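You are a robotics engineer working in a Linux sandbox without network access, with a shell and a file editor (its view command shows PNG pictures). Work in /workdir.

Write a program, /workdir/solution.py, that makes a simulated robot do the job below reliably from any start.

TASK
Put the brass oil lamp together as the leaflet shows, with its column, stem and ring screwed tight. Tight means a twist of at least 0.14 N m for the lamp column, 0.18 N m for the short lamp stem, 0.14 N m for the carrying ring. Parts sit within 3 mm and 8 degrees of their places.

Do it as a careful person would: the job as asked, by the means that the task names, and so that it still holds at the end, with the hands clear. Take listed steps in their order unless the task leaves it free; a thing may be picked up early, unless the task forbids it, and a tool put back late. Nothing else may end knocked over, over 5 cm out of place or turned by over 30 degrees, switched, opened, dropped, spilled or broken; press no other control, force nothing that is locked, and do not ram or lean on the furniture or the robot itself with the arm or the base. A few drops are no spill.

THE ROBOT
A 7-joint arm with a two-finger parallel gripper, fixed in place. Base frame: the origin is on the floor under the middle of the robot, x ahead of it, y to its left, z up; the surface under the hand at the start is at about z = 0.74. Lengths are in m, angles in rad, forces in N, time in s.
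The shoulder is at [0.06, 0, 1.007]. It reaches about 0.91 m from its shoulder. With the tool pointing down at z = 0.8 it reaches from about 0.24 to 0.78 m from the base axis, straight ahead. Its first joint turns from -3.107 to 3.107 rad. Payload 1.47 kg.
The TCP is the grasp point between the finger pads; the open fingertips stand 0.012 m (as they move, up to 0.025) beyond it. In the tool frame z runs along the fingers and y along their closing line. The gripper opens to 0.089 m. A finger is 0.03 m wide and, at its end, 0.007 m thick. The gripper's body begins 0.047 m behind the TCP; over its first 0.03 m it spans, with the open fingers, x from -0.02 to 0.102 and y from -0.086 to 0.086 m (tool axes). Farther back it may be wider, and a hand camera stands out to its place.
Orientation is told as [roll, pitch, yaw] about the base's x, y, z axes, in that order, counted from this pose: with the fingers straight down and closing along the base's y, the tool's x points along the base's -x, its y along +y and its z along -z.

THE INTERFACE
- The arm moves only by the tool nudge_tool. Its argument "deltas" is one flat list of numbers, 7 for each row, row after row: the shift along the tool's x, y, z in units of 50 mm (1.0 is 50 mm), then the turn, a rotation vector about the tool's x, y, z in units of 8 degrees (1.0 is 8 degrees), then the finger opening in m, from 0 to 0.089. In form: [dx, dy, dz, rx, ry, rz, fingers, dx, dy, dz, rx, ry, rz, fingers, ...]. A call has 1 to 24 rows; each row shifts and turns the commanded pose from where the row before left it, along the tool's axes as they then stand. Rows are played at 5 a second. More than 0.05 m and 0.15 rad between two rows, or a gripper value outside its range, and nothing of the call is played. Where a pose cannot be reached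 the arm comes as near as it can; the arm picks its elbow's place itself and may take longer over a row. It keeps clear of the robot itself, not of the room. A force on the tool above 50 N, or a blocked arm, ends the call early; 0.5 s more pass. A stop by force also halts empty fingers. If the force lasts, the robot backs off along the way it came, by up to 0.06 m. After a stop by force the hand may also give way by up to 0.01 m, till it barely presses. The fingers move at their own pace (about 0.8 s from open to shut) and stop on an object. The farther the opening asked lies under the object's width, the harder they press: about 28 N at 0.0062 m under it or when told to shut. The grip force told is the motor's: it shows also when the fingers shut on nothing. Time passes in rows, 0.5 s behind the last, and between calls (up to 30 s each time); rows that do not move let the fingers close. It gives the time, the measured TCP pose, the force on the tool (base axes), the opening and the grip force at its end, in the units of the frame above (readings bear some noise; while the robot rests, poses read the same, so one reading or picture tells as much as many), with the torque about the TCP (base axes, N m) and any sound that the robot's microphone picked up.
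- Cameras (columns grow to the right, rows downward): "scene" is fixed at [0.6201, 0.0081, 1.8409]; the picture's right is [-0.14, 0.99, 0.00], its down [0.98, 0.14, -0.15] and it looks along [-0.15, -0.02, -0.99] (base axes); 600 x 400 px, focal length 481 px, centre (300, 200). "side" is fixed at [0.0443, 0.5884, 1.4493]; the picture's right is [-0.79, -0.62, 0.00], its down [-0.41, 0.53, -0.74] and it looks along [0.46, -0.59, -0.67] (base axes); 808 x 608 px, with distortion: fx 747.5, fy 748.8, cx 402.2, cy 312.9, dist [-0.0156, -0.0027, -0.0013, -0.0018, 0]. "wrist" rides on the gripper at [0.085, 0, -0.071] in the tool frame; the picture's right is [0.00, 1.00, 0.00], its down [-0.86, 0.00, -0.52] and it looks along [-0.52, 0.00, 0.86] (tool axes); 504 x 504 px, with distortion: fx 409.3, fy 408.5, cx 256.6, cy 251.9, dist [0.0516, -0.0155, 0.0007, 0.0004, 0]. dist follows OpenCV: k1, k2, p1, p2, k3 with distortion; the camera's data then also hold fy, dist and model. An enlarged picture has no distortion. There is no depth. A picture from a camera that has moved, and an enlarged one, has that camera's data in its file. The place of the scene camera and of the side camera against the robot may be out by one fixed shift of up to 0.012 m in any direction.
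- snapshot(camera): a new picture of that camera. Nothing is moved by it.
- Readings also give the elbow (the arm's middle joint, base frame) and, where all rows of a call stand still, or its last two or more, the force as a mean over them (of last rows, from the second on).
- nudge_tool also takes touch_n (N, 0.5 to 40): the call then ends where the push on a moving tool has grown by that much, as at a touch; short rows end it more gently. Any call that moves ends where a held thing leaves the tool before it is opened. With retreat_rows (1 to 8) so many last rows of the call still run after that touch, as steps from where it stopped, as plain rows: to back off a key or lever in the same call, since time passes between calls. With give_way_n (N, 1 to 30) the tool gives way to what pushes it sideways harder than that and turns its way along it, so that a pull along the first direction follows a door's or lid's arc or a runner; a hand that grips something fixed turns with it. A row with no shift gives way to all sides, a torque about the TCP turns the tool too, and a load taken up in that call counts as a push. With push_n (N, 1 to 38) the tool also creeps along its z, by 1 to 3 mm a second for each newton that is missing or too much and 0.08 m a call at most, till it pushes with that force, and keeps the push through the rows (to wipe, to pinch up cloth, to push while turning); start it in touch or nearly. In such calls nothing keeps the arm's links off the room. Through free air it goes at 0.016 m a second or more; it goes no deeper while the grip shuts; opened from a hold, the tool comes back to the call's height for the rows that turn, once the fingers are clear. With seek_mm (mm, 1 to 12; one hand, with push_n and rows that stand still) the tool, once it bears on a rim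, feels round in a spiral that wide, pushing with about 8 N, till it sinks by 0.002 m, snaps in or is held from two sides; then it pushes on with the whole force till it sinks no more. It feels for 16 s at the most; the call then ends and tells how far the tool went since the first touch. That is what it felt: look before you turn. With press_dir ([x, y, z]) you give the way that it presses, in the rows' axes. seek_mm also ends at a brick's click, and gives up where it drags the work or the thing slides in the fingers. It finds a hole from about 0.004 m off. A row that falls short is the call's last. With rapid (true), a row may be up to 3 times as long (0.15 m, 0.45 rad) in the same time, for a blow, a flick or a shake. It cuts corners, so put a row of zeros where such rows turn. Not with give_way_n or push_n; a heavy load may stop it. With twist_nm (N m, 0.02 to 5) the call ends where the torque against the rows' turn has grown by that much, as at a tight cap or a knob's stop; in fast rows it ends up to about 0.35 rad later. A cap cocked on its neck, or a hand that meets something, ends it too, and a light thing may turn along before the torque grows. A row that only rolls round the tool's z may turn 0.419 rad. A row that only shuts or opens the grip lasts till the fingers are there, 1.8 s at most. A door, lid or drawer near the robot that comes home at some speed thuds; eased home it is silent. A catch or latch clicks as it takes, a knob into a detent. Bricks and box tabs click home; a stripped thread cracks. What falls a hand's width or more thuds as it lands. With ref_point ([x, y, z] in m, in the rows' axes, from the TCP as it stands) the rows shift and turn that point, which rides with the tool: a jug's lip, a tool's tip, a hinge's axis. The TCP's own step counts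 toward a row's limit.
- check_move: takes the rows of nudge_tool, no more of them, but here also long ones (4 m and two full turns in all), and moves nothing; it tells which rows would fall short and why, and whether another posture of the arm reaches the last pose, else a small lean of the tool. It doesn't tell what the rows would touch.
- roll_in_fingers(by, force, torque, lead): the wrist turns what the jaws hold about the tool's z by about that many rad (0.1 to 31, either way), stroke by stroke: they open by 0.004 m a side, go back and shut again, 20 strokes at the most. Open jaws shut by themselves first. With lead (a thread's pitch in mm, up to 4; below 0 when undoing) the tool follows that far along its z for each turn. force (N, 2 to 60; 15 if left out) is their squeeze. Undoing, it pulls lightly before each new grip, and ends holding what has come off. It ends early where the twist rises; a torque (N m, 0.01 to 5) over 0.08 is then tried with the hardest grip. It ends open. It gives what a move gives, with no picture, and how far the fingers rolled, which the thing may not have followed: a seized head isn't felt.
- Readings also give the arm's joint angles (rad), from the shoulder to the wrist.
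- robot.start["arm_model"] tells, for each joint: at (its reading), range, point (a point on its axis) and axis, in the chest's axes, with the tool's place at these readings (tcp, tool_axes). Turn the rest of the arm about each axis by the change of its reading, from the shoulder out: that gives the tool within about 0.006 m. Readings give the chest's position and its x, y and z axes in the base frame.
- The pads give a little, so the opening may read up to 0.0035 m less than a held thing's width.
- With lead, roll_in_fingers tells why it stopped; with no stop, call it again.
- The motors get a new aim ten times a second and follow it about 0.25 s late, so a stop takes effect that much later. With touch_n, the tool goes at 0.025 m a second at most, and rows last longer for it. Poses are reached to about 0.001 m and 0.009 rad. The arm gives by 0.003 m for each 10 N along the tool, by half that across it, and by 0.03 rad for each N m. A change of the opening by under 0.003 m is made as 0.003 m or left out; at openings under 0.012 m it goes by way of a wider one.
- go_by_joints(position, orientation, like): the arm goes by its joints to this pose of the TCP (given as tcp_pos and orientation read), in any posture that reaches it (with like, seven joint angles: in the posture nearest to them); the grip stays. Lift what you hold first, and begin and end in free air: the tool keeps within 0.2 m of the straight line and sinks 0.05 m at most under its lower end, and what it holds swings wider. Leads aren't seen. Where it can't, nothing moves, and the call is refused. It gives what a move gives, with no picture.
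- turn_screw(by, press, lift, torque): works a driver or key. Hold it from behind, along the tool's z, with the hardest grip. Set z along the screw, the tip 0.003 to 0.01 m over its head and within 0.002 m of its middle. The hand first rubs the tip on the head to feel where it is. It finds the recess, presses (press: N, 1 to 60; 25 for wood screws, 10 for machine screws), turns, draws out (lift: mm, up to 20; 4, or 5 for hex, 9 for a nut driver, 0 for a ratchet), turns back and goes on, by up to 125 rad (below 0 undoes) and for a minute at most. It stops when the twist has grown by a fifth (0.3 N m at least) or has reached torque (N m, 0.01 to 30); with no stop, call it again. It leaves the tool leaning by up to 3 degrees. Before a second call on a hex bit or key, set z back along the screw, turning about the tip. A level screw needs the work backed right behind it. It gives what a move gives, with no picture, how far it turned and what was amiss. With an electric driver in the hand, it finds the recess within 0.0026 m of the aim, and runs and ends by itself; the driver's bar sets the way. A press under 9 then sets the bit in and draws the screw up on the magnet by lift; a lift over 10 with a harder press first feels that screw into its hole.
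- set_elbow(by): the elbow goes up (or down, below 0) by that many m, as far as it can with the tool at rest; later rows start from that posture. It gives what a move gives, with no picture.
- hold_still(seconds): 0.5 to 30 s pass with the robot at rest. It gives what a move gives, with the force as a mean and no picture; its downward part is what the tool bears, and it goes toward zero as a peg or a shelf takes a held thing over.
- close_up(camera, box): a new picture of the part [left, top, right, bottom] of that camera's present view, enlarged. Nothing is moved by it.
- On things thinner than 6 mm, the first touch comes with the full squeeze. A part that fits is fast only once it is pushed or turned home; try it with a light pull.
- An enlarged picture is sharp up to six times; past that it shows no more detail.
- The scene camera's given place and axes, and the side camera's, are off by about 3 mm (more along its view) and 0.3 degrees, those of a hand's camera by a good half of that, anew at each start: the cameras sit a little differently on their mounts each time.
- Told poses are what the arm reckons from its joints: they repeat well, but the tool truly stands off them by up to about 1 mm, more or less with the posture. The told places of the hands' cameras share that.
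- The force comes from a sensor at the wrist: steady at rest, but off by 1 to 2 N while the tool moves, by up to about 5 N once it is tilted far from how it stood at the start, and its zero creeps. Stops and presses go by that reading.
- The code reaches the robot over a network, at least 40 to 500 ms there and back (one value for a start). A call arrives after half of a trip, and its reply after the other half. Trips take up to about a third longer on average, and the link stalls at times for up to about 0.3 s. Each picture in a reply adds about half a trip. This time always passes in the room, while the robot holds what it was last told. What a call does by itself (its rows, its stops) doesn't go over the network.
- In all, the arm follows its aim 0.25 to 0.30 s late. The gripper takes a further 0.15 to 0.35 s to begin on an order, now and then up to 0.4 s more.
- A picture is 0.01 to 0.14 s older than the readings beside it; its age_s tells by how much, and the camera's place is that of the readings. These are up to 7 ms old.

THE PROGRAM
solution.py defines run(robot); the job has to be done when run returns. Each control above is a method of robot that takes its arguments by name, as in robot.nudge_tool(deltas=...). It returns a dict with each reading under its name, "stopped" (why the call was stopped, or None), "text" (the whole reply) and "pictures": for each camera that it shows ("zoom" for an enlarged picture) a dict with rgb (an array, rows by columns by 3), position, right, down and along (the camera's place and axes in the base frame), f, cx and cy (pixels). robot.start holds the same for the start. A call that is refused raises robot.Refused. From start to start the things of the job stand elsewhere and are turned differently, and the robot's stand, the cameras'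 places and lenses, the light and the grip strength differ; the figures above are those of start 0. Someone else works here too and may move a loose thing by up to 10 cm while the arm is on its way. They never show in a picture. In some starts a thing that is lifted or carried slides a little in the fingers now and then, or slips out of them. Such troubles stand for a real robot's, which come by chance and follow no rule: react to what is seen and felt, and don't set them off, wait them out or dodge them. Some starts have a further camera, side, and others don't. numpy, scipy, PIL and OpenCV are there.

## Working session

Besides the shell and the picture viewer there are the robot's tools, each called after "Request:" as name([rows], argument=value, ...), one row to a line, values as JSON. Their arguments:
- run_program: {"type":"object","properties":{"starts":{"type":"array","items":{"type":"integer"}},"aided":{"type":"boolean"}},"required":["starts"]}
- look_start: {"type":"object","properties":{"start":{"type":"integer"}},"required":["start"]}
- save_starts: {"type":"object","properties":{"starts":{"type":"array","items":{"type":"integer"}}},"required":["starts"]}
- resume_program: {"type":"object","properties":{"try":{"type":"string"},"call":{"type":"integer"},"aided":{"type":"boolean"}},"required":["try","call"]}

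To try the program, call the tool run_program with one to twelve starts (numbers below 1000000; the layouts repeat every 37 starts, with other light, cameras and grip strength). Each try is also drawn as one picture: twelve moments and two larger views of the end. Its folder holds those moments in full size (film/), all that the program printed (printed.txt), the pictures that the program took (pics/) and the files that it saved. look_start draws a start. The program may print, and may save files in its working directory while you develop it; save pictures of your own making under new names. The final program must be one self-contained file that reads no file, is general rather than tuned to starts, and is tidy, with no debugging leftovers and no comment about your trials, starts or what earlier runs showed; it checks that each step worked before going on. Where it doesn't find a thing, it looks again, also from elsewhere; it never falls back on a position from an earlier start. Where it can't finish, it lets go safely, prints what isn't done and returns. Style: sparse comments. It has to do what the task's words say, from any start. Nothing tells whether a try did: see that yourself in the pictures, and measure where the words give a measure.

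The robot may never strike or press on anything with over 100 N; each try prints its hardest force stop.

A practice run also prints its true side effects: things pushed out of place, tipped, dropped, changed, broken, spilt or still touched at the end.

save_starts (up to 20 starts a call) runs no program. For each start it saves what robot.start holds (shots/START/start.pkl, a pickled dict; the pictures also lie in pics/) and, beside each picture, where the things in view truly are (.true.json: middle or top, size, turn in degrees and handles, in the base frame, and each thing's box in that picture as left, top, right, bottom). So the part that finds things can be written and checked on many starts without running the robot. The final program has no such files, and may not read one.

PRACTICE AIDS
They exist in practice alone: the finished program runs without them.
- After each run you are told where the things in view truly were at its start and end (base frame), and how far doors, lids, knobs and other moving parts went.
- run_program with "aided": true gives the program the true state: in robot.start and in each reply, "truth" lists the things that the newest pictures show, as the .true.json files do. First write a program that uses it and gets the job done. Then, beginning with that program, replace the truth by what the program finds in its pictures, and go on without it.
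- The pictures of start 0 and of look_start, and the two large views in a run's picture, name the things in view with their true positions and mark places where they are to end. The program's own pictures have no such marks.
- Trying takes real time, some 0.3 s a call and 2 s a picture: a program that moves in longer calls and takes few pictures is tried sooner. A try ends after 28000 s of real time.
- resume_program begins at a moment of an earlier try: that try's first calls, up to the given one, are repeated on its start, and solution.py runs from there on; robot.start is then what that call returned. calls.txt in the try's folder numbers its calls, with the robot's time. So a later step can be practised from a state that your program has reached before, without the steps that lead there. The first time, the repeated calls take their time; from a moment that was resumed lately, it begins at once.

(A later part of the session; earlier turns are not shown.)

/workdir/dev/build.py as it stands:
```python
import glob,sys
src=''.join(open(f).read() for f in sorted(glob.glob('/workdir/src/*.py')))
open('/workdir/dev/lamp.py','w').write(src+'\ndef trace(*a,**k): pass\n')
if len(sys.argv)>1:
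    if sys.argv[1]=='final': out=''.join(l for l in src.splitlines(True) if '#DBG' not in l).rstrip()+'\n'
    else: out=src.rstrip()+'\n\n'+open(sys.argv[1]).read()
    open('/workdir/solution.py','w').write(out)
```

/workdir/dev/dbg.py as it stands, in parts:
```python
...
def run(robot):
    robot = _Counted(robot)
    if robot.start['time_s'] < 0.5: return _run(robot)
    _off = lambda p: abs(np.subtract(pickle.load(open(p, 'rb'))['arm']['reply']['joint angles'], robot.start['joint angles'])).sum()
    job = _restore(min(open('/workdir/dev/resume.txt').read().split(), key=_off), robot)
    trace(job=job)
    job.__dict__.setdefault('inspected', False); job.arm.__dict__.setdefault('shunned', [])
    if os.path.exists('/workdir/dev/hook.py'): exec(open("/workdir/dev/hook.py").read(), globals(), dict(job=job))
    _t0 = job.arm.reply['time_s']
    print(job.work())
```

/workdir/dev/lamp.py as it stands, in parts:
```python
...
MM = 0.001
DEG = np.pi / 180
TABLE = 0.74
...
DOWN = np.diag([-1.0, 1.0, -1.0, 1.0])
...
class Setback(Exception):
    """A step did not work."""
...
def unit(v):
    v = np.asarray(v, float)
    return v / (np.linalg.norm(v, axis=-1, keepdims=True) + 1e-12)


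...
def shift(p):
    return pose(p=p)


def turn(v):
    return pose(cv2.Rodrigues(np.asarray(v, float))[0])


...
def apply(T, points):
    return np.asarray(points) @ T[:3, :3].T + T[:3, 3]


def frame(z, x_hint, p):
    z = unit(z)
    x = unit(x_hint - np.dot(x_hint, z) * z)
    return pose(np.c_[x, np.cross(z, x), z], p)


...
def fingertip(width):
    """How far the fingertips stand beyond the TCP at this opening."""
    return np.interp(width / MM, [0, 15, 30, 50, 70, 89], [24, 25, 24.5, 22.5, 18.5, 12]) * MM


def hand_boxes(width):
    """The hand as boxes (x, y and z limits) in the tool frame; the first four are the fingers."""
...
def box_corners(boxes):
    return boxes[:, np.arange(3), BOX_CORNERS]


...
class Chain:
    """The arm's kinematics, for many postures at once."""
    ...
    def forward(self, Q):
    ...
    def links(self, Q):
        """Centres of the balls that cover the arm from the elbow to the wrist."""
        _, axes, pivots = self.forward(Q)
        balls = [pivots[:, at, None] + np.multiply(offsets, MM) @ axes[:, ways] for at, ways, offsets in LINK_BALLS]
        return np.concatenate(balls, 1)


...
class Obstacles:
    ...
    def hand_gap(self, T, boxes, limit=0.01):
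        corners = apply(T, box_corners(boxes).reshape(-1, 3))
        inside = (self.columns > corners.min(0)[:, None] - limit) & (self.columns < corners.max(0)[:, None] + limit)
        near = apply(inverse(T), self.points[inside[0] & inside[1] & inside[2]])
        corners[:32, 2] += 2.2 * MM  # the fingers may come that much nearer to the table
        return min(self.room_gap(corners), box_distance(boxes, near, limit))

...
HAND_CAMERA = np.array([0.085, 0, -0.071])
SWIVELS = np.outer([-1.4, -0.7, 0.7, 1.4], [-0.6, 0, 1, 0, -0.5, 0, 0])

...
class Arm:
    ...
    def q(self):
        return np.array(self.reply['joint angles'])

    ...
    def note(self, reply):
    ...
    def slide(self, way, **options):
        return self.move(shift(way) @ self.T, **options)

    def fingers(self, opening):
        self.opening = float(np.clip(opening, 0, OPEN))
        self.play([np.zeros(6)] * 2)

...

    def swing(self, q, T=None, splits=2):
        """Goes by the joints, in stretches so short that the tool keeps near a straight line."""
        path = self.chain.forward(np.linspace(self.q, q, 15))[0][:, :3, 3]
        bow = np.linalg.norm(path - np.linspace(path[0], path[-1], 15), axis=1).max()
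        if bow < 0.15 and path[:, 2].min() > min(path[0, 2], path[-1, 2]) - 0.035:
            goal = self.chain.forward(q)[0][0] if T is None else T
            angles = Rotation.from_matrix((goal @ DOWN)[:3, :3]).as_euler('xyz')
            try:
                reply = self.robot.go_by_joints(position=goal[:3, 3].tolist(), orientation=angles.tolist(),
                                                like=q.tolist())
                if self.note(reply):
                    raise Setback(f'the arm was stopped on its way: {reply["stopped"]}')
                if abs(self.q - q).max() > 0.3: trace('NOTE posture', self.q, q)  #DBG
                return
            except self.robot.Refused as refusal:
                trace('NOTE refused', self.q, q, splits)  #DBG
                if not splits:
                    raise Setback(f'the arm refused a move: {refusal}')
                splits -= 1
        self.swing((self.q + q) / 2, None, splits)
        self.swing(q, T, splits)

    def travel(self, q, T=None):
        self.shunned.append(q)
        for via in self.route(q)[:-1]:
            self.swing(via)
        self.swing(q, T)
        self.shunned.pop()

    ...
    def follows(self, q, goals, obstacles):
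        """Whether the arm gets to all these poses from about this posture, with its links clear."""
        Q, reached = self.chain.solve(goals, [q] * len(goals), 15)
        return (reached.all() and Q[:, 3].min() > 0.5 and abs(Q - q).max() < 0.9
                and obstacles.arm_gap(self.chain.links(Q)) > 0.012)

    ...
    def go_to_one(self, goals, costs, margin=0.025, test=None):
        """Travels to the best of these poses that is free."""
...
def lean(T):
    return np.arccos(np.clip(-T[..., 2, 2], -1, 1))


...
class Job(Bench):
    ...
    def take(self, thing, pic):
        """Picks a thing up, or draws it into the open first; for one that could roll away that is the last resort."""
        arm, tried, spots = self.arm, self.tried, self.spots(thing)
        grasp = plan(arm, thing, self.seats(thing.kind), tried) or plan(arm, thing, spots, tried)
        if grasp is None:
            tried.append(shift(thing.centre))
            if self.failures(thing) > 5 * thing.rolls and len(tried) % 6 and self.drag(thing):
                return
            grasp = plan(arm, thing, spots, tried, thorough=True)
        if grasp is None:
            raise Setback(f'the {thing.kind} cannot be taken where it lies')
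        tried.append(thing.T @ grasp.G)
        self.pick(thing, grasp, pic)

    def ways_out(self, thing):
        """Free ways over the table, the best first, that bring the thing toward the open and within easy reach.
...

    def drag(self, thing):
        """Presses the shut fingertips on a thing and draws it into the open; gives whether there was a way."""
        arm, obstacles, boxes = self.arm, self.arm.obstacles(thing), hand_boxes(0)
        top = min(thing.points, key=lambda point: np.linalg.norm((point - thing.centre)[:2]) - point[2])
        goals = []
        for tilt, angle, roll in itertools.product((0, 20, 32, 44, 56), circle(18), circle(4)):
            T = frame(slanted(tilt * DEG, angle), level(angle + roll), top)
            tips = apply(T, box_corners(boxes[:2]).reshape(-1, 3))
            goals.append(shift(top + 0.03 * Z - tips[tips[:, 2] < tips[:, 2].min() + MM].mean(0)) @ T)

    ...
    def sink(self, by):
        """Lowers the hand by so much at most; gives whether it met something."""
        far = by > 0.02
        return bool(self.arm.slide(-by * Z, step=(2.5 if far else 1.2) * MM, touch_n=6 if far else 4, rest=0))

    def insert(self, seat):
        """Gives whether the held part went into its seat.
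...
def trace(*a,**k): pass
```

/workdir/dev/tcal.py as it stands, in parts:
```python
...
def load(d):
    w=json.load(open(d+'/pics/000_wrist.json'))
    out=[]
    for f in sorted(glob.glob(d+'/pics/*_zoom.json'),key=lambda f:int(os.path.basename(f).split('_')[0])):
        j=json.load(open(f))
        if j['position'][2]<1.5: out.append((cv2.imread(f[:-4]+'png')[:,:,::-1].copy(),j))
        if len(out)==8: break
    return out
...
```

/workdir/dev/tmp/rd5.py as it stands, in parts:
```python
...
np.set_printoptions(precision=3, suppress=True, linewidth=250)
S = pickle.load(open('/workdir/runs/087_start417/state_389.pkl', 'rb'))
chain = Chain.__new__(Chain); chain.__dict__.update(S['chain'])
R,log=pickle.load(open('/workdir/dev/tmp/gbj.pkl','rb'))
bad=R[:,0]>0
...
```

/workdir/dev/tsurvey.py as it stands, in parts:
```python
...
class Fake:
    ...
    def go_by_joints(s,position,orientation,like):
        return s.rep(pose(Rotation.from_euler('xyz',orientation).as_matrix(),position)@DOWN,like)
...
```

```bash
cd /workdir; cp -r src dev/tmp/src_087; python3 - <<'E'
p='src/d_arm.py'; s=open(p).read()
old=s[s.index("    def swing(self, q, T=None, splits=2):"):s.index("    def travel(self, q, T=None):")]
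new='''    def swing(self, q, T=None):
        """Goes by the joints in short strides; on long ones the robot may choose another posture, and another way."""
        tools, _, pivots = self.chain.forward(np.linspace(self.q, q, 15))
        sag = (pivots[0, 3:5, 2] - pivots[:, 3:5, 2]).max() - max(tools[0, 2, 3] - tools[-1, 2, 3], 0)
        strides = int(max(sag / 0.05, *(abs(q - self.q) / STRIDE))) + 1
        trace('swing', strides, sag, abs(q - self.q))  #DBG
        for stop in np.linspace(self.q, q, strides + 1)[1:-1]:
            self.stride(stop)
        self.stride(q, T)

    def stride(self, q, T=None, splits=2):
        path = self.chain.forward(np.linspace(self.q, q, 15))[0][:, :3, 3]
        bow = np.linalg.norm(path - np.linspace(path[0], path[-1], 15), axis=1).max()
        if bow < 0.15 and path[:, 2].min() > min(path[0, 2], path[-1, 2]) - 0.035:
            goal = self.chain.forward(q)[0][0] if T is None else T
            angles = Rotation.from_matrix((goal @ DOWN)[:3, :3]).as_euler('xyz')
            try:
                reply = self.robot.go_by_joints(position=goal[:3, 3].tolist(), orientation=angles.tolist(),
                                                like=q.tolist())
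                if self.note(reply):
                    raise Setback(f'the arm was stopped on its way: {reply["stopped"]}')
                if abs(self.q - q).max() > 0.3: trace('NOTE posture', self.q, q)  #DBG
                if np.linalg.norm(np.subtract(*self.chain.links([self.q, q])), axis=1).max() > 0.06:
                    raise Setback('the arm took another posture than was asked')
                return
            except self.robot.Refused as refusal:
                trace('NOTE refused', self.q, q, splits)  #DBG
                if not splits:
                    raise Setback(f'the arm refused a move: {refusal}')
                splits -= 1
        self.stride((self.q + q) / 2, None, splits)
        self.stride(q, T, splits)

'''
s=s.replace(old,new)
s=s.replace("SWIVELS = np.outer","STRIDE = np.array([0.8, 0.5, 0.8, 0.5, 0.6, 0.6, 1.4])\nSWIVELS = np.outer")
open(p,'w').write(s)
p='src/f_job.py'; s=open(p).read()
s=s.replace("len(tried) % 6 and self.drag(thing):","len(tried) % 6 and (self.push(thing) or self.drag(thing)):")
s=s.replace('''    def drag(self, thing):
''','''    def push(self, thing):
        """Pushes a thing that rolls into the open, with the shut fingers behind it; gives whether there was a way."""
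        if not thing.rolls:
            return False
        arm, obstacles, boxes = self.arm, self.arm.obstacles(thing), hand_boxes(0)

        def clear(hover, q):
            path = [shift(share * stroke - 0.04 * Z) @ hover for share in np.linspace(0, 1, 12)]
            return all(obstacles.hand_gap(T, boxes) > 2.5 * MM for T in path) and arm.follows(q, path, obstacles)

        arm.fingers(0)
        for way in self.ways_out(thing):
            ahead, across = unit(way), np.cross(unit(way), Z)
            behind = thing.centre * [1, 1, 0] + (((thing.points - thing.centre) @ ahead).min() - 0.016) * ahead
            stroke = way + 8 * MM * ahead
            places = list(itertools.product((0, -6, 6, -11, 11), (0, -15, 15), (-1, 1)))
            goals = [frame(turn(tilt * DEG * ahead)[:3, :3] @ -Z, side * across, behind + aside * MM * across)
                     @ shift(-fingertip(0) * Z) for aside, tilt, side in places]
            goals = [shift((TABLE + 0.042 - apply(T, box_corners(boxes[:2]))[..., 2].min()) * Z) @ T for T in goals]
            try:
                arm.go_to_one(goals, [0.05 * abs(aside) + 0.05 * abs(tilt) for aside, tilt, _ in places], 0.012, clear)
            except Setback:
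                continue
            trace('NOTE push', thing.kind, thing.centre, way, lean(arm.T) / DEG)  #DBG
            if not self.sink(0.04):
                start = arm.T[:3, 3]
                arm.slide(stroke, step=0.004, touch_n=5)
                thing.T = shift(way * min(1, np.linalg.norm(arm.T[:3, 3] - start) / np.linalg.norm(stroke))) @ thing.T
                trace('pushed', arm.reply['ft_force'], arm.T[:3, 3])  #DBG
                arm.slide(-3 * MM * ahead, rest=0)
            arm.slide(0.04 * Z)
            return True
        return False

    def drag(self, thing):
''')
open(p,'w').write(s)
E
python3 dev/build.py dev/dbg.py; cat dev/hook.py; cat dev/st.py | head -40; python3 - <<'E'
import sys; sys.path.insert(0,'/workdir/dev')
from lamp import *
import pickle
np.set_printoptions(precision=3, suppress=True, linewidth=250)
S = pickle.load(open('/workdir/runs/087_start417/state_389.pkl', 'rb'))
chain = Chain.__new__(Chain); chain.__dict__.update(S['chain'])
R,log=pickle.load(open('/workdir/dev/tmp/gbj.pkl','rb'))
d=np.array([(r[0],np.linalg.norm(np.subtract(*chain.links([g,w])),axis=1).max(),abs(g-w).max()) for r,(a,w,g,m) in zip(R,log) if g is not None])
print(np.sort(d[d[:,0]==0,1])[-10:], np.sort(d[d[:,0]==1,1]))
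print(np.linalg.norm(np.subtract(*chain.links([[-0.281,0.012,0.737,2.225,0.602,0.522,-1.061],[0.49,0.01,-0.034,2.225,0.611,0.524,-1.065]])),axis=1).max())
E
```

```text
"""load a saved job state offline"""
import sys,glob,pickle
sys.path.insert(0,'/workdir/dev')
src=open('/workdir/dev/lamp.py').read()
exec(src)
import types
dbg=open('/workdir/dev/dbg.py').read()
_J={}
exec(dbg[dbg.index('def _restore'):dbg.index('_run = run')])
np.set_printoptions(precision=3, suppress=True, linewidth=200)
def rd(r,s): return sorted(glob.glob(f'/workdir/runs/{int(r):03d}_start{s}')+glob.glob(f'/workdir/runs/{int(r):03d}_start{s}_*'))[0]
def state(r,s,c):
    j=_restore(f'{rd(r,s)}/state_{c}.pkl',None)
    j.arm.__dict__.setdefault("shunned",[])
    return j
[0.011 0.011 0.011 0.012 0.013 0.013 0.013 0.015 0.016 0.024] [0.118 0.153 0.156 0.17  0.187 0.222 0.245 0.269 0.276 0.302 0.319]
0.0026951458515636234
```

```bash
cd /workdir; echo "/workdir/runs/087_start417/state_616.pkl /workdir/runs/087_start417/state_389.pkl" > dev/resume.txt
```

```text
(no output)
```

Request:
resume_program(try="087_start417", call=616)

```text
start 417: the program ran to its end; ended at 1098 s after 132 calls; force stops 0; side effects: none; picture: runs/092_start417/film.png
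truly, at the start (base frame, m): lamp foot middle [0.397, -0.039, 0.762], turned 4.0 degrees; four-beaked oil font middle [0.393, 0.146, 0.758], turned 96.0 degrees; wick holder middle [0.649, -0.05, 0.758], turned -141.0 degrees; wick holder middle [0.454, 0.275, 0.758], turned -91.0 degrees; wick holder middle [0.646, -0.147, 0.758], turned -62.0 degrees; wick holder middle [0.588, -0.095, 0.758], turned 69.0 degrees; font lid middle [0.366, 0.326, 0.75], turned 171.0 degrees; lamp shade middle [0.451, -0.227, 0.793], turned -112.0 degrees; lamp shade middle [0.418, -0.311, 0.793], turned -111.0 degrees; lamp column middle [0.531, -0.204, 0.755], turned 123.0 degrees; short lamp stem middle [0.478, -0.385, 0.754], turned 93.0 degrees; carrying ring middle [0.559, -0.265, 0.755], turned -78.0 degrees; shade block middle [0.435, -0.269, 0.751], turned -111.0 degrees; peg board middle [0.564, -0.353, 0.751], turned -111.0 degrees; leaflet middle [0.796, -0.081, 0.873], turned -88.0 degrees
truly, at the end (base frame, m): lamp foot middle [0.398, -0.039, 0.762], turned 2.0 degrees; four-beaked oil font middle [0.398, -0.039, 0.85], turned 86.0 degrees; wick holder middle [0.449, -0.098, 0.875], turned -49.0 degrees; wick holder middle [0.457, 0.013, 0.875], turned -102.0 degrees; wick holder middle [0.339, -0.09, 0.875], turned -56.0 degrees; wick holder middle [0.347, 0.019, 0.875], turned -174.0 degrees; font lid middle [0.399, -0.039, 0.876], turned 108.0 degrees; lamp shade middle [0.393, -0.105, 0.9], turned 176.0 degrees; lamp shade middle [0.403, 0.027, 0.9], turned -4.0 degrees; lamp column middle [0.398, -0.039, 0.835], turned 30.0 degrees; short lamp stem middle [0.398, -0.039, 0.917], turned 159.0 degrees; carrying ring middle [0.398, -0.039, 0.969], turned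 -50.0 degrees; shade block middle [0.434, -0.269, 0.751], turned -110.0 degrees
Setback: the wick holder cannot be taken where it lies.
None
```

Request:
resume_program(try="087_start417", call=389)

```text
start 417: the program ran to its end; ended at 747 s after 134 calls; force stops 0; side effects: none; picture: runs/093_start417/film.png
truly, at the start (base frame, m): lamp foot middle [0.397, -0.039, 0.762], turned 4.0 degrees; four-beaked oil font middle [0.393, 0.146, 0.758], turned 96.0 degrees; wick holder middle [0.649, -0.05, 0.758], turned -141.0 degrees; wick holder middle [0.454, 0.275, 0.758], turned -91.0 degrees; wick holder middle [0.646, -0.147, 0.758], turned -62.0 degrees; wick holder middle [0.588, -0.095, 0.758], turned 69.0 degrees; font lid middle [0.366, 0.326, 0.75], turned 171.0 degrees; lamp shade middle [0.451, -0.227, 0.793], turned -112.0 degrees; lamp shade middle [0.418, -0.311, 0.793], turned -111.0 degrees; lamp column middle [0.531, -0.204, 0.755], turned 123.0 degrees; short lamp stem middle [0.478, -0.385, 0.754], turned 93.0 degrees; carrying ring middle [0.559, -0.265, 0.755], turned -78.0 degrees; shade block middle [0.435, -0.269, 0.751], turned -111.0 degrees; peg board middle [0.564, -0.353, 0.751], turned -111.0 degrees; leaflet middle [0.796, -0.081, 0.873], turned -88.0 degrees
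truly, at the end (base frame, m): lamp foot middle [0.398, -0.039, 0.762], turned 2.0 degrees; four-beaked oil font middle [0.398, -0.039, 0.85], turned 84.0 degrees; wick holder middle [0.338, -0.088, 0.875], turned -157.0 degrees; wick holder middle [0.457, 0.01, 0.875], turned -106.0 degrees; wick holder middle [0.348, 0.022, 0.875], turned -97.0 degrees; wick holder middle [0.447, -0.099, 0.875], turned 54.0 degrees; font lid middle [0.398, -0.039, 0.876], turned 107.0 degrees; lamp shade middle [0.391, -0.104, 0.9], turned 174.0 degrees; lamp shade middle [0.404, 0.027, 0.9], turned -6.0 degrees; lamp column middle [0.398, -0.039, 0.835], turned 28.0 degrees; short lamp stem middle [0.398, -0.039, 0.917], turned 157.0 degrees; carrying ring middle [0.398, -0.039, 0.969], turned -51.0 degrees; shade block middle [0.434, -0.269, 0.751], turned -111.0 degrees
None
```

```bash
cd /workdir; grep -v "plan wick holder inf\|-- $" runs/092_start417/trace.txt | cut -c1-220 | head -70; echo ======; grep -v -- "-- $" runs/093_start417/trace.txt | cut -c1-200 | head -40
```

```text
 895.0 c616 swing 1 5.841e-06 [0.002 0.002 0.002 0.005 0.002 0.005 0.001] 
 896.4 c619 locate wick holder 0.936 [ 0.397 -0.251  0.748] 89.77 #136
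 898.8 c620 NOTE ways [[-0.024, -0.02, 0.103, 0.0], [-0.032, -0.005, 0.014, 0.0], [-0.032, -0.001, 0.015, 0.0], [-0.033, -0.007, 0.013, 0.0]] 
 898.8 c620 swing 2 -0.002847 [0.364 0.204 0.052 0.658 0.321 0.896 2.313] 
 904.9 c622 NOTE push wick holder [ 0.397 -0.251  0.748] [-0.005 -0.014  0.   ] 0 
 911.0 c624 pushed [ 0.6  0.2 -0.2] [ 0.395 -0.239  0.765] 
 913.3 c626 swing 2 0 [0.397 0.237 0.008 0.063 0.653 0.387 1.64 ] 
 918.6 c631 locate wick holder 0.9138 [ 0.392 -0.268  0.748] 89.6 #137
 918.6 c631 SETBACK the wick holder cannot be taken where it lies 
 918.6 c631 swing 1 0.0001202 [0.081 0.015 0.072 0.016 0.01  0.015 0.01 ] 
 922.7 c634 locate wick holder 0.905 [ 0.392 -0.268  0.748] 89.48 #138
 922.7 c634 SETBACK the wick holder cannot be taken where it lies 
 922.7 c634 swing 1 -0.0005158 [0.078 0.005 0.076 0.003 0.01  0.008 0.007] 
 926.8 c637 locate wick holder 0.9107 [ 0.392 -0.268  0.748] 89.59 #139
 926.8 c637 SETBACK the wick holder cannot be taken where it lies 
 926.8 c637 swing 1 -0.0005307 [0.078 0.005 0.074 0.003 0.01  0.01  0.007] 
 931.0 c640 locate wick holder 0.9177 [ 0.392 -0.268  0.748] 89.63 #140
 931.0 c640 SETBACK the wick holder cannot be taken where it lies 
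 931.0 c640 swing 1 -0.0005351 [0.078 0.005 0.074 0.003 0.01  0.01  0.007] 
 935.1 c643 locate wick holder 0.9172 [ 0.392 -0.268  0.748] 89.77 #141
 935.1 c643 SETBACK the wick holder cannot be taken where it lies 
 935.1 c643 swing 1 -0.0005315 [0.078 0.005 0.074 0.003 0.01  0.01  0.007] 
 939.2 c646 locate wick holder 0.9199 [ 0.392 -0.268  0.748] 89.67 #142
 939.2 c646 SETBACK the wick holder cannot be taken where it lies 
 939.2 c646 swing 1 -0.0005289 [0.078 0.005 0.074 0.003 0.01  0.01  0.007] 
 943.4 c649 locate wick holder 0.9231 [ 0.392 -0.268  0.748] 89.72 #143
 946.0 c650 NOTE ways [[-0.013, -0.048, 0.142, 0.0], [-0.026, -0.026, 0.054, 0.0], [-0.03, -0.003, 0.015, 0.0], [-0.031, -0.008, 0.012, 0.0]] 
 946.0 c650 swing 2 -0.02202 [0.271 0.232 0.12  0.065 0.654 0.375 1.646] 
 951.3 c652 NOTE push wick holder [ 0.392 -0.268  0.748] [-0.005 -0.014  0.   ] 0.2292 
 957.4 c654 pushed [0.3 0.4 0.2] [ 0.389 -0.257  0.765] 
 959.7 c656 swing 2 0 [0.384 0.213 0.003 0.082 0.648 0.399 1.62 ] 
 965.2 c661 locate wick holder 0.9285 [ 0.386 -0.287  0.748] 89.76 #144
 967.9 c662 NOTE ways [[-0.013, -0.041, 0.144, 0.0], [-0.022, -0.024, 0.055, 0.0], [-0.026, -0.031, 0.052, 0.0], [-0.028, -0.006, -0.014, 0.0]] 
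 967.9 c662 swing 2 -0.02072 [0.329 0.217 0.052 0.078 0.654 0.4   1.677] 
 973.1 c664 NOTE push wick holder [ 0.386 -0.287  0.748] [-0.006 -0.014  0.   ] 0.2562 
 979.2 c666 pushed [ 0.5  0.6 -0.1] [ 0.383 -0.275  0.765] 
 981.5 c668 swing 2 0 [0.4   0.191 0.02  0.104 0.65  0.419 1.657] 
 987.1 c673 locate wick holder 0.9163 [ 0.379 -0.304  0.748] 89.43 #145
 987.1 c673 SETBACK the wick holder cannot be taken where it lies 
 987.1 c673 swing 1 -0.0002194 [0.177 0.013 0.168 0.014 0.007 0.013 0.011] 
 991.1 c676 locate wick holder 0.9255 [ 0.38  -0.304  0.748] 89.76 #146
 991.1 c676 SETBACK the wick holder cannot be taken where it lies 
 991.1 c676 swing 1 -0.000354 [0.175 0.005 0.173 0.004 0.008 0.008 0.008] 
 995.2 c679 locate wick holder 0.9218 [ 0.38  -0.304  0.748] 89.77 #147
 995.2 c679 SETBACK the wick holder cannot be taken where it lies 
 995.2 c679 swing 1 -0.0001743 [0.176 0.005 0.173 0.005 0.007 0.008 0.008] 
 999.2 c682 locate wick holder 0.9334 [ 0.38  -0.304  0.748] 89.62 #148
 999.2 c682 SETBACK the wick holder cannot be taken where it lies 
 999.2 c682 swing 1 -0.0003227 [0.176 0.005 0.173 0.005 0.008 0.008 0.008] 
1003.2 c685 locate wick holder 0.9208 [ 0.379 -0.304  0.748] 89.59 #149
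1005.9 c686 NOTE ways [[-0.012, -0.022, 0.072, 0.0], [-0.016, -0.025, 0.054, 0.0], [-0.021, -0.032, 0.051, 0.0], [-0.022, -0.003, -0.015, 0.0]] 
1005.9 c686 swing 2 -0.02002 [0.242 0.173 0.14  0.128 0.641 0.422 1.499] 
1010.8 c688 NOTE push wick holder [ 0.379 -0.304  0.748] [-0.003 -0.015  0.   ] 0.2362 
1016.9 c690 pushed [0.4 0.6 0.3] [ 0.376 -0.293  0.765] 
1019.2 c692 swing 2 0 [0.282 0.392 0.016 0.155 0.753 0.074 1.039] 
1024.0 c697 locate wick holder 0.9362 [ 0.378 -0.321  0.748] 90.63 #150
1026.6 c698 NOTE ways [[-0.005, -0.036, 0.048, 0.0], [-0.006, -0.037, 0.065, 0.0], [-0.012, -0.042, 0.043, 0.0], [-0.013, 0.034, -0.083, 0.0]] 
1026.6 c698 swing 1 -0.02994 [0.02  0.317 0.116 0.044 0.26  0.131 0.11 ] 
1029.1 c699 NOTE push wick holder [ 0.378 -0.321  0.748] [ 0.034 -0.083  0.   ] 14.9 
1039.7 c702 pushed [ 0.6  0.4 -0.2] [ 0.386 -0.386  0.768] 
1042.0 c704 swing 1 0 [0.195 0.263 0.09  0.066 0.291 0.066 0.106] 
1045.0 c708 locate wick holder 0.9559 [ 0.411 -0.402  0.748] 90.06 #151
1045.0 c708 plan wick holder 3.264 13 
1047.5 c709 swing 2 -0.03533 [0.127 0.392 0.067 0.317 0.764 0.074 1.894] 
1051.3 c712 pick wick holder 0.96 [-0.322 -0.462 -0.139] lean 0.9751 [-0.011  0.005] 0.015 [-0.829  0.443 -0.028  1.904 -0.007  0.799  0.304] #152
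1056.7 c715 shut 0.0144 28.1 [0.5 0.4 0.1] [-0.092  0.475 -0.628] 
1058.5 c717 hold wick holder 0.9726 0.9726 [-0.18   0.131  0.126] [ 0.001  0.359 -0.089] 0.0144 #153
1058.5 c717 swing 1 0 [0.   0.12 0.   0.   0.   0.   0.  ] 
1059.8 c718 swing 3 0.09228 [0.126 0.46  0.113 0.629 0.677 1.577 2.847] 
1065.6 c721 swing 1 0.02348 [0.019 0.119 0.03  0.001 0.009 0.007 0.013] 
======
 588.7 c389 swing 3 0.1425 [0.502 0.694 0.047 0.068 0.833 0.007 0.199] 
 592.4 c392 swing 1 -0.1783 [0.026 0.435 0.069 0.087 0.495 0.533 0.4  ] 
 593.9 c393 swing 1 0.001679 [0.004 0.065 0.    0.05  0.035 0.095 0.045] 
 594.8 c394 swing 1 -0.003457 [0.03  0.066 0.045 0.037 0.083 0.145 0.028] 
 595.8 c397 track 0.9123 [ 0.884  0.081 -0.   ] 
 595.8 c397 font turned 0.8811 0.06034 0 
 595.8 c397 ring turned 0.9655 -0.1789 0 
 595.8 c397 sits wick holder 0.947 [ 0.115 -0.222 -0.06 ] [-0.354 -0.51  -0.   ] #68
 595.8 c397 swing 1 0.02081 [0.   0.12 0.   0.   0.   0.   0.  ] 
 597.7 c398 swing 3 0.0075 [0.798 1.495 0.097 1.478 0.745 0.118 0.013] 
 602.0 c401 swing 1 -0.00221 [0.009 0.12  0.012 0.002 0.004 0.001 0.002] 
 603.0 c404 locate wick holder 0.949 [ 0.646 -0.146  0.759] 0.007526 #69
 603.0 c404 plan wick holder 2.279 13 
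 605.0 c405 swing 2 -0.01539 [0.292 0.158 0.078 0.528 0.425 0.635 0.034] 
 607.4 c408 pick wick holder 0.9083 [ 0.322 -0.107  0.572] lean 0.2435 [-0.004  0.008] 0.015 [-0.215  0.59  -0.028  1.634  0.017  0.92  -2.079] #70
 612.8 c411 shut 0.0144 27.5 [0.4 0.  0.1] [-0.142 -0.036 -1.463] 
 614.6 c413 hold wick holder 0.9631 0.9631 [-0.536  0.168  0.327] [ 0.04  -0.228  0.001] 0.0144 #71
 614.6 c413 swing 1 -0.0002103 [0.017 0.231 0.017 0.374 0.001 0.14  0.002] 
 620.1 c416 stopped: stopped in row 9: the force on the tool changed by as much as was asked; the commanded pos [0.2 0.5 0.5] [-0.07  0.06  0.01] 
 620.1 c416 put down wick holder [ 0.57  -0.127  0.759] 
 624.5 c419 swing 2 0.01516 [0.323 0.094 0.071 0.419 0.428 0.618 0.113] 
 627.0 c423 locate wick holder 0.9293 [ 0.569 -0.127  0.759] 0.01524 #72
 627.0 c423 plan wick holder 2.217 13 
 629.0 c424 swing 2 -0.01166 [0.294 0.088 0.037 0.423 0.456 0.639 0.387] 
 631.4 c427 pick wick holder 0.9645 [-0.035 -0.236  0.162] lean 0.2962 [0.    0.008] 0.015 [-0.271  0.363  0.03   1.995 -0.019  0.787 -2.585] #73
 636.6 c430 shut 0.0144 28.3 [0.4 0.  0. ] [-0.125 -0.265  0.62 ] 
 638.5 c432 hold wick holder 0.921 0.921 [-0.507  0.288  0.094] [-0.061 -0.056 -0.001] 0.0144 #74
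 638.5 c432 swing 1 0 [0.   0.45 0.   0.   0.   0.   0.  ] 
 641.0 c433 swing 3 0.1087 [0.357 1.003 0.044 0.652 0.027 0.346 0.921] 
 645.5 c436 swing 1 -0.05662 [0.027 0.449 0.017 0.001 0.022 0.001 0.016] 
 646.9 c439 hold wick holder 0.9239 0.9239 [-0.139  0.052  0.152] [-0.059  0.111 -0.001] 0.0144 #75
 648.7 c442 hold wick holder 0.9448 0.9448 [-0.107 -0.016  0.128] [ 0.012  0.12  -0.   ] 0.0144 #76
 648.7 c442 target 0.8267 [ 0.347 -0.056 -0.193] [-0.002  0.074  0.129] [ 0.068 -0.585  0.005  2.709  0.01   1.021 -1.663] #77
 655.0 c445 stopped: stopped in row 13: the force on the tool changed by as much as was asked; the commanded po [0.3 0.1 0.6] [-0.04  0.07  0.01] 
 655.0 c445 sink True 0.09808 [0.3 0.1 0.6] [-0.04  0.07  0.01] [-0.123 -0.157] 
 659.3 c448 swing 1 0 [0.508 0.097 0.008 0.222 0.263 0.34  0.112] 
 660.9 c451 track 0.814 [0.406 0.592 0.   ] 
 660.9 c451 font turned 0.845 -0.005653 0 
 660.9 c451 ring turned 0.9206 0.5922 0 
 660.9 c451 sits wick holder 0.9398 [-0.235 -0.508 -0.126] [-0.163 -0.252 -0.003] #78
```

```bash
cd /workdir && python3 dev/build.py final && wc -l solution.py && python3 -m py_compile solution.py && grep -n "trace\|DBG\|open(\|pickle\|imwrite" solution.py; awk 'length>120' solution.py | wc -l; cat dev/hook.py; cat dev/resume.txt; python3 -m pyflakes solution.py 2>&1 | head
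```

```text
2181 solution.py
0
/workdir/runs/087_start417/state_616.pkl /workdir/runs/087_start417/state_389.pkl
python3.13: No module named pyflakes
```

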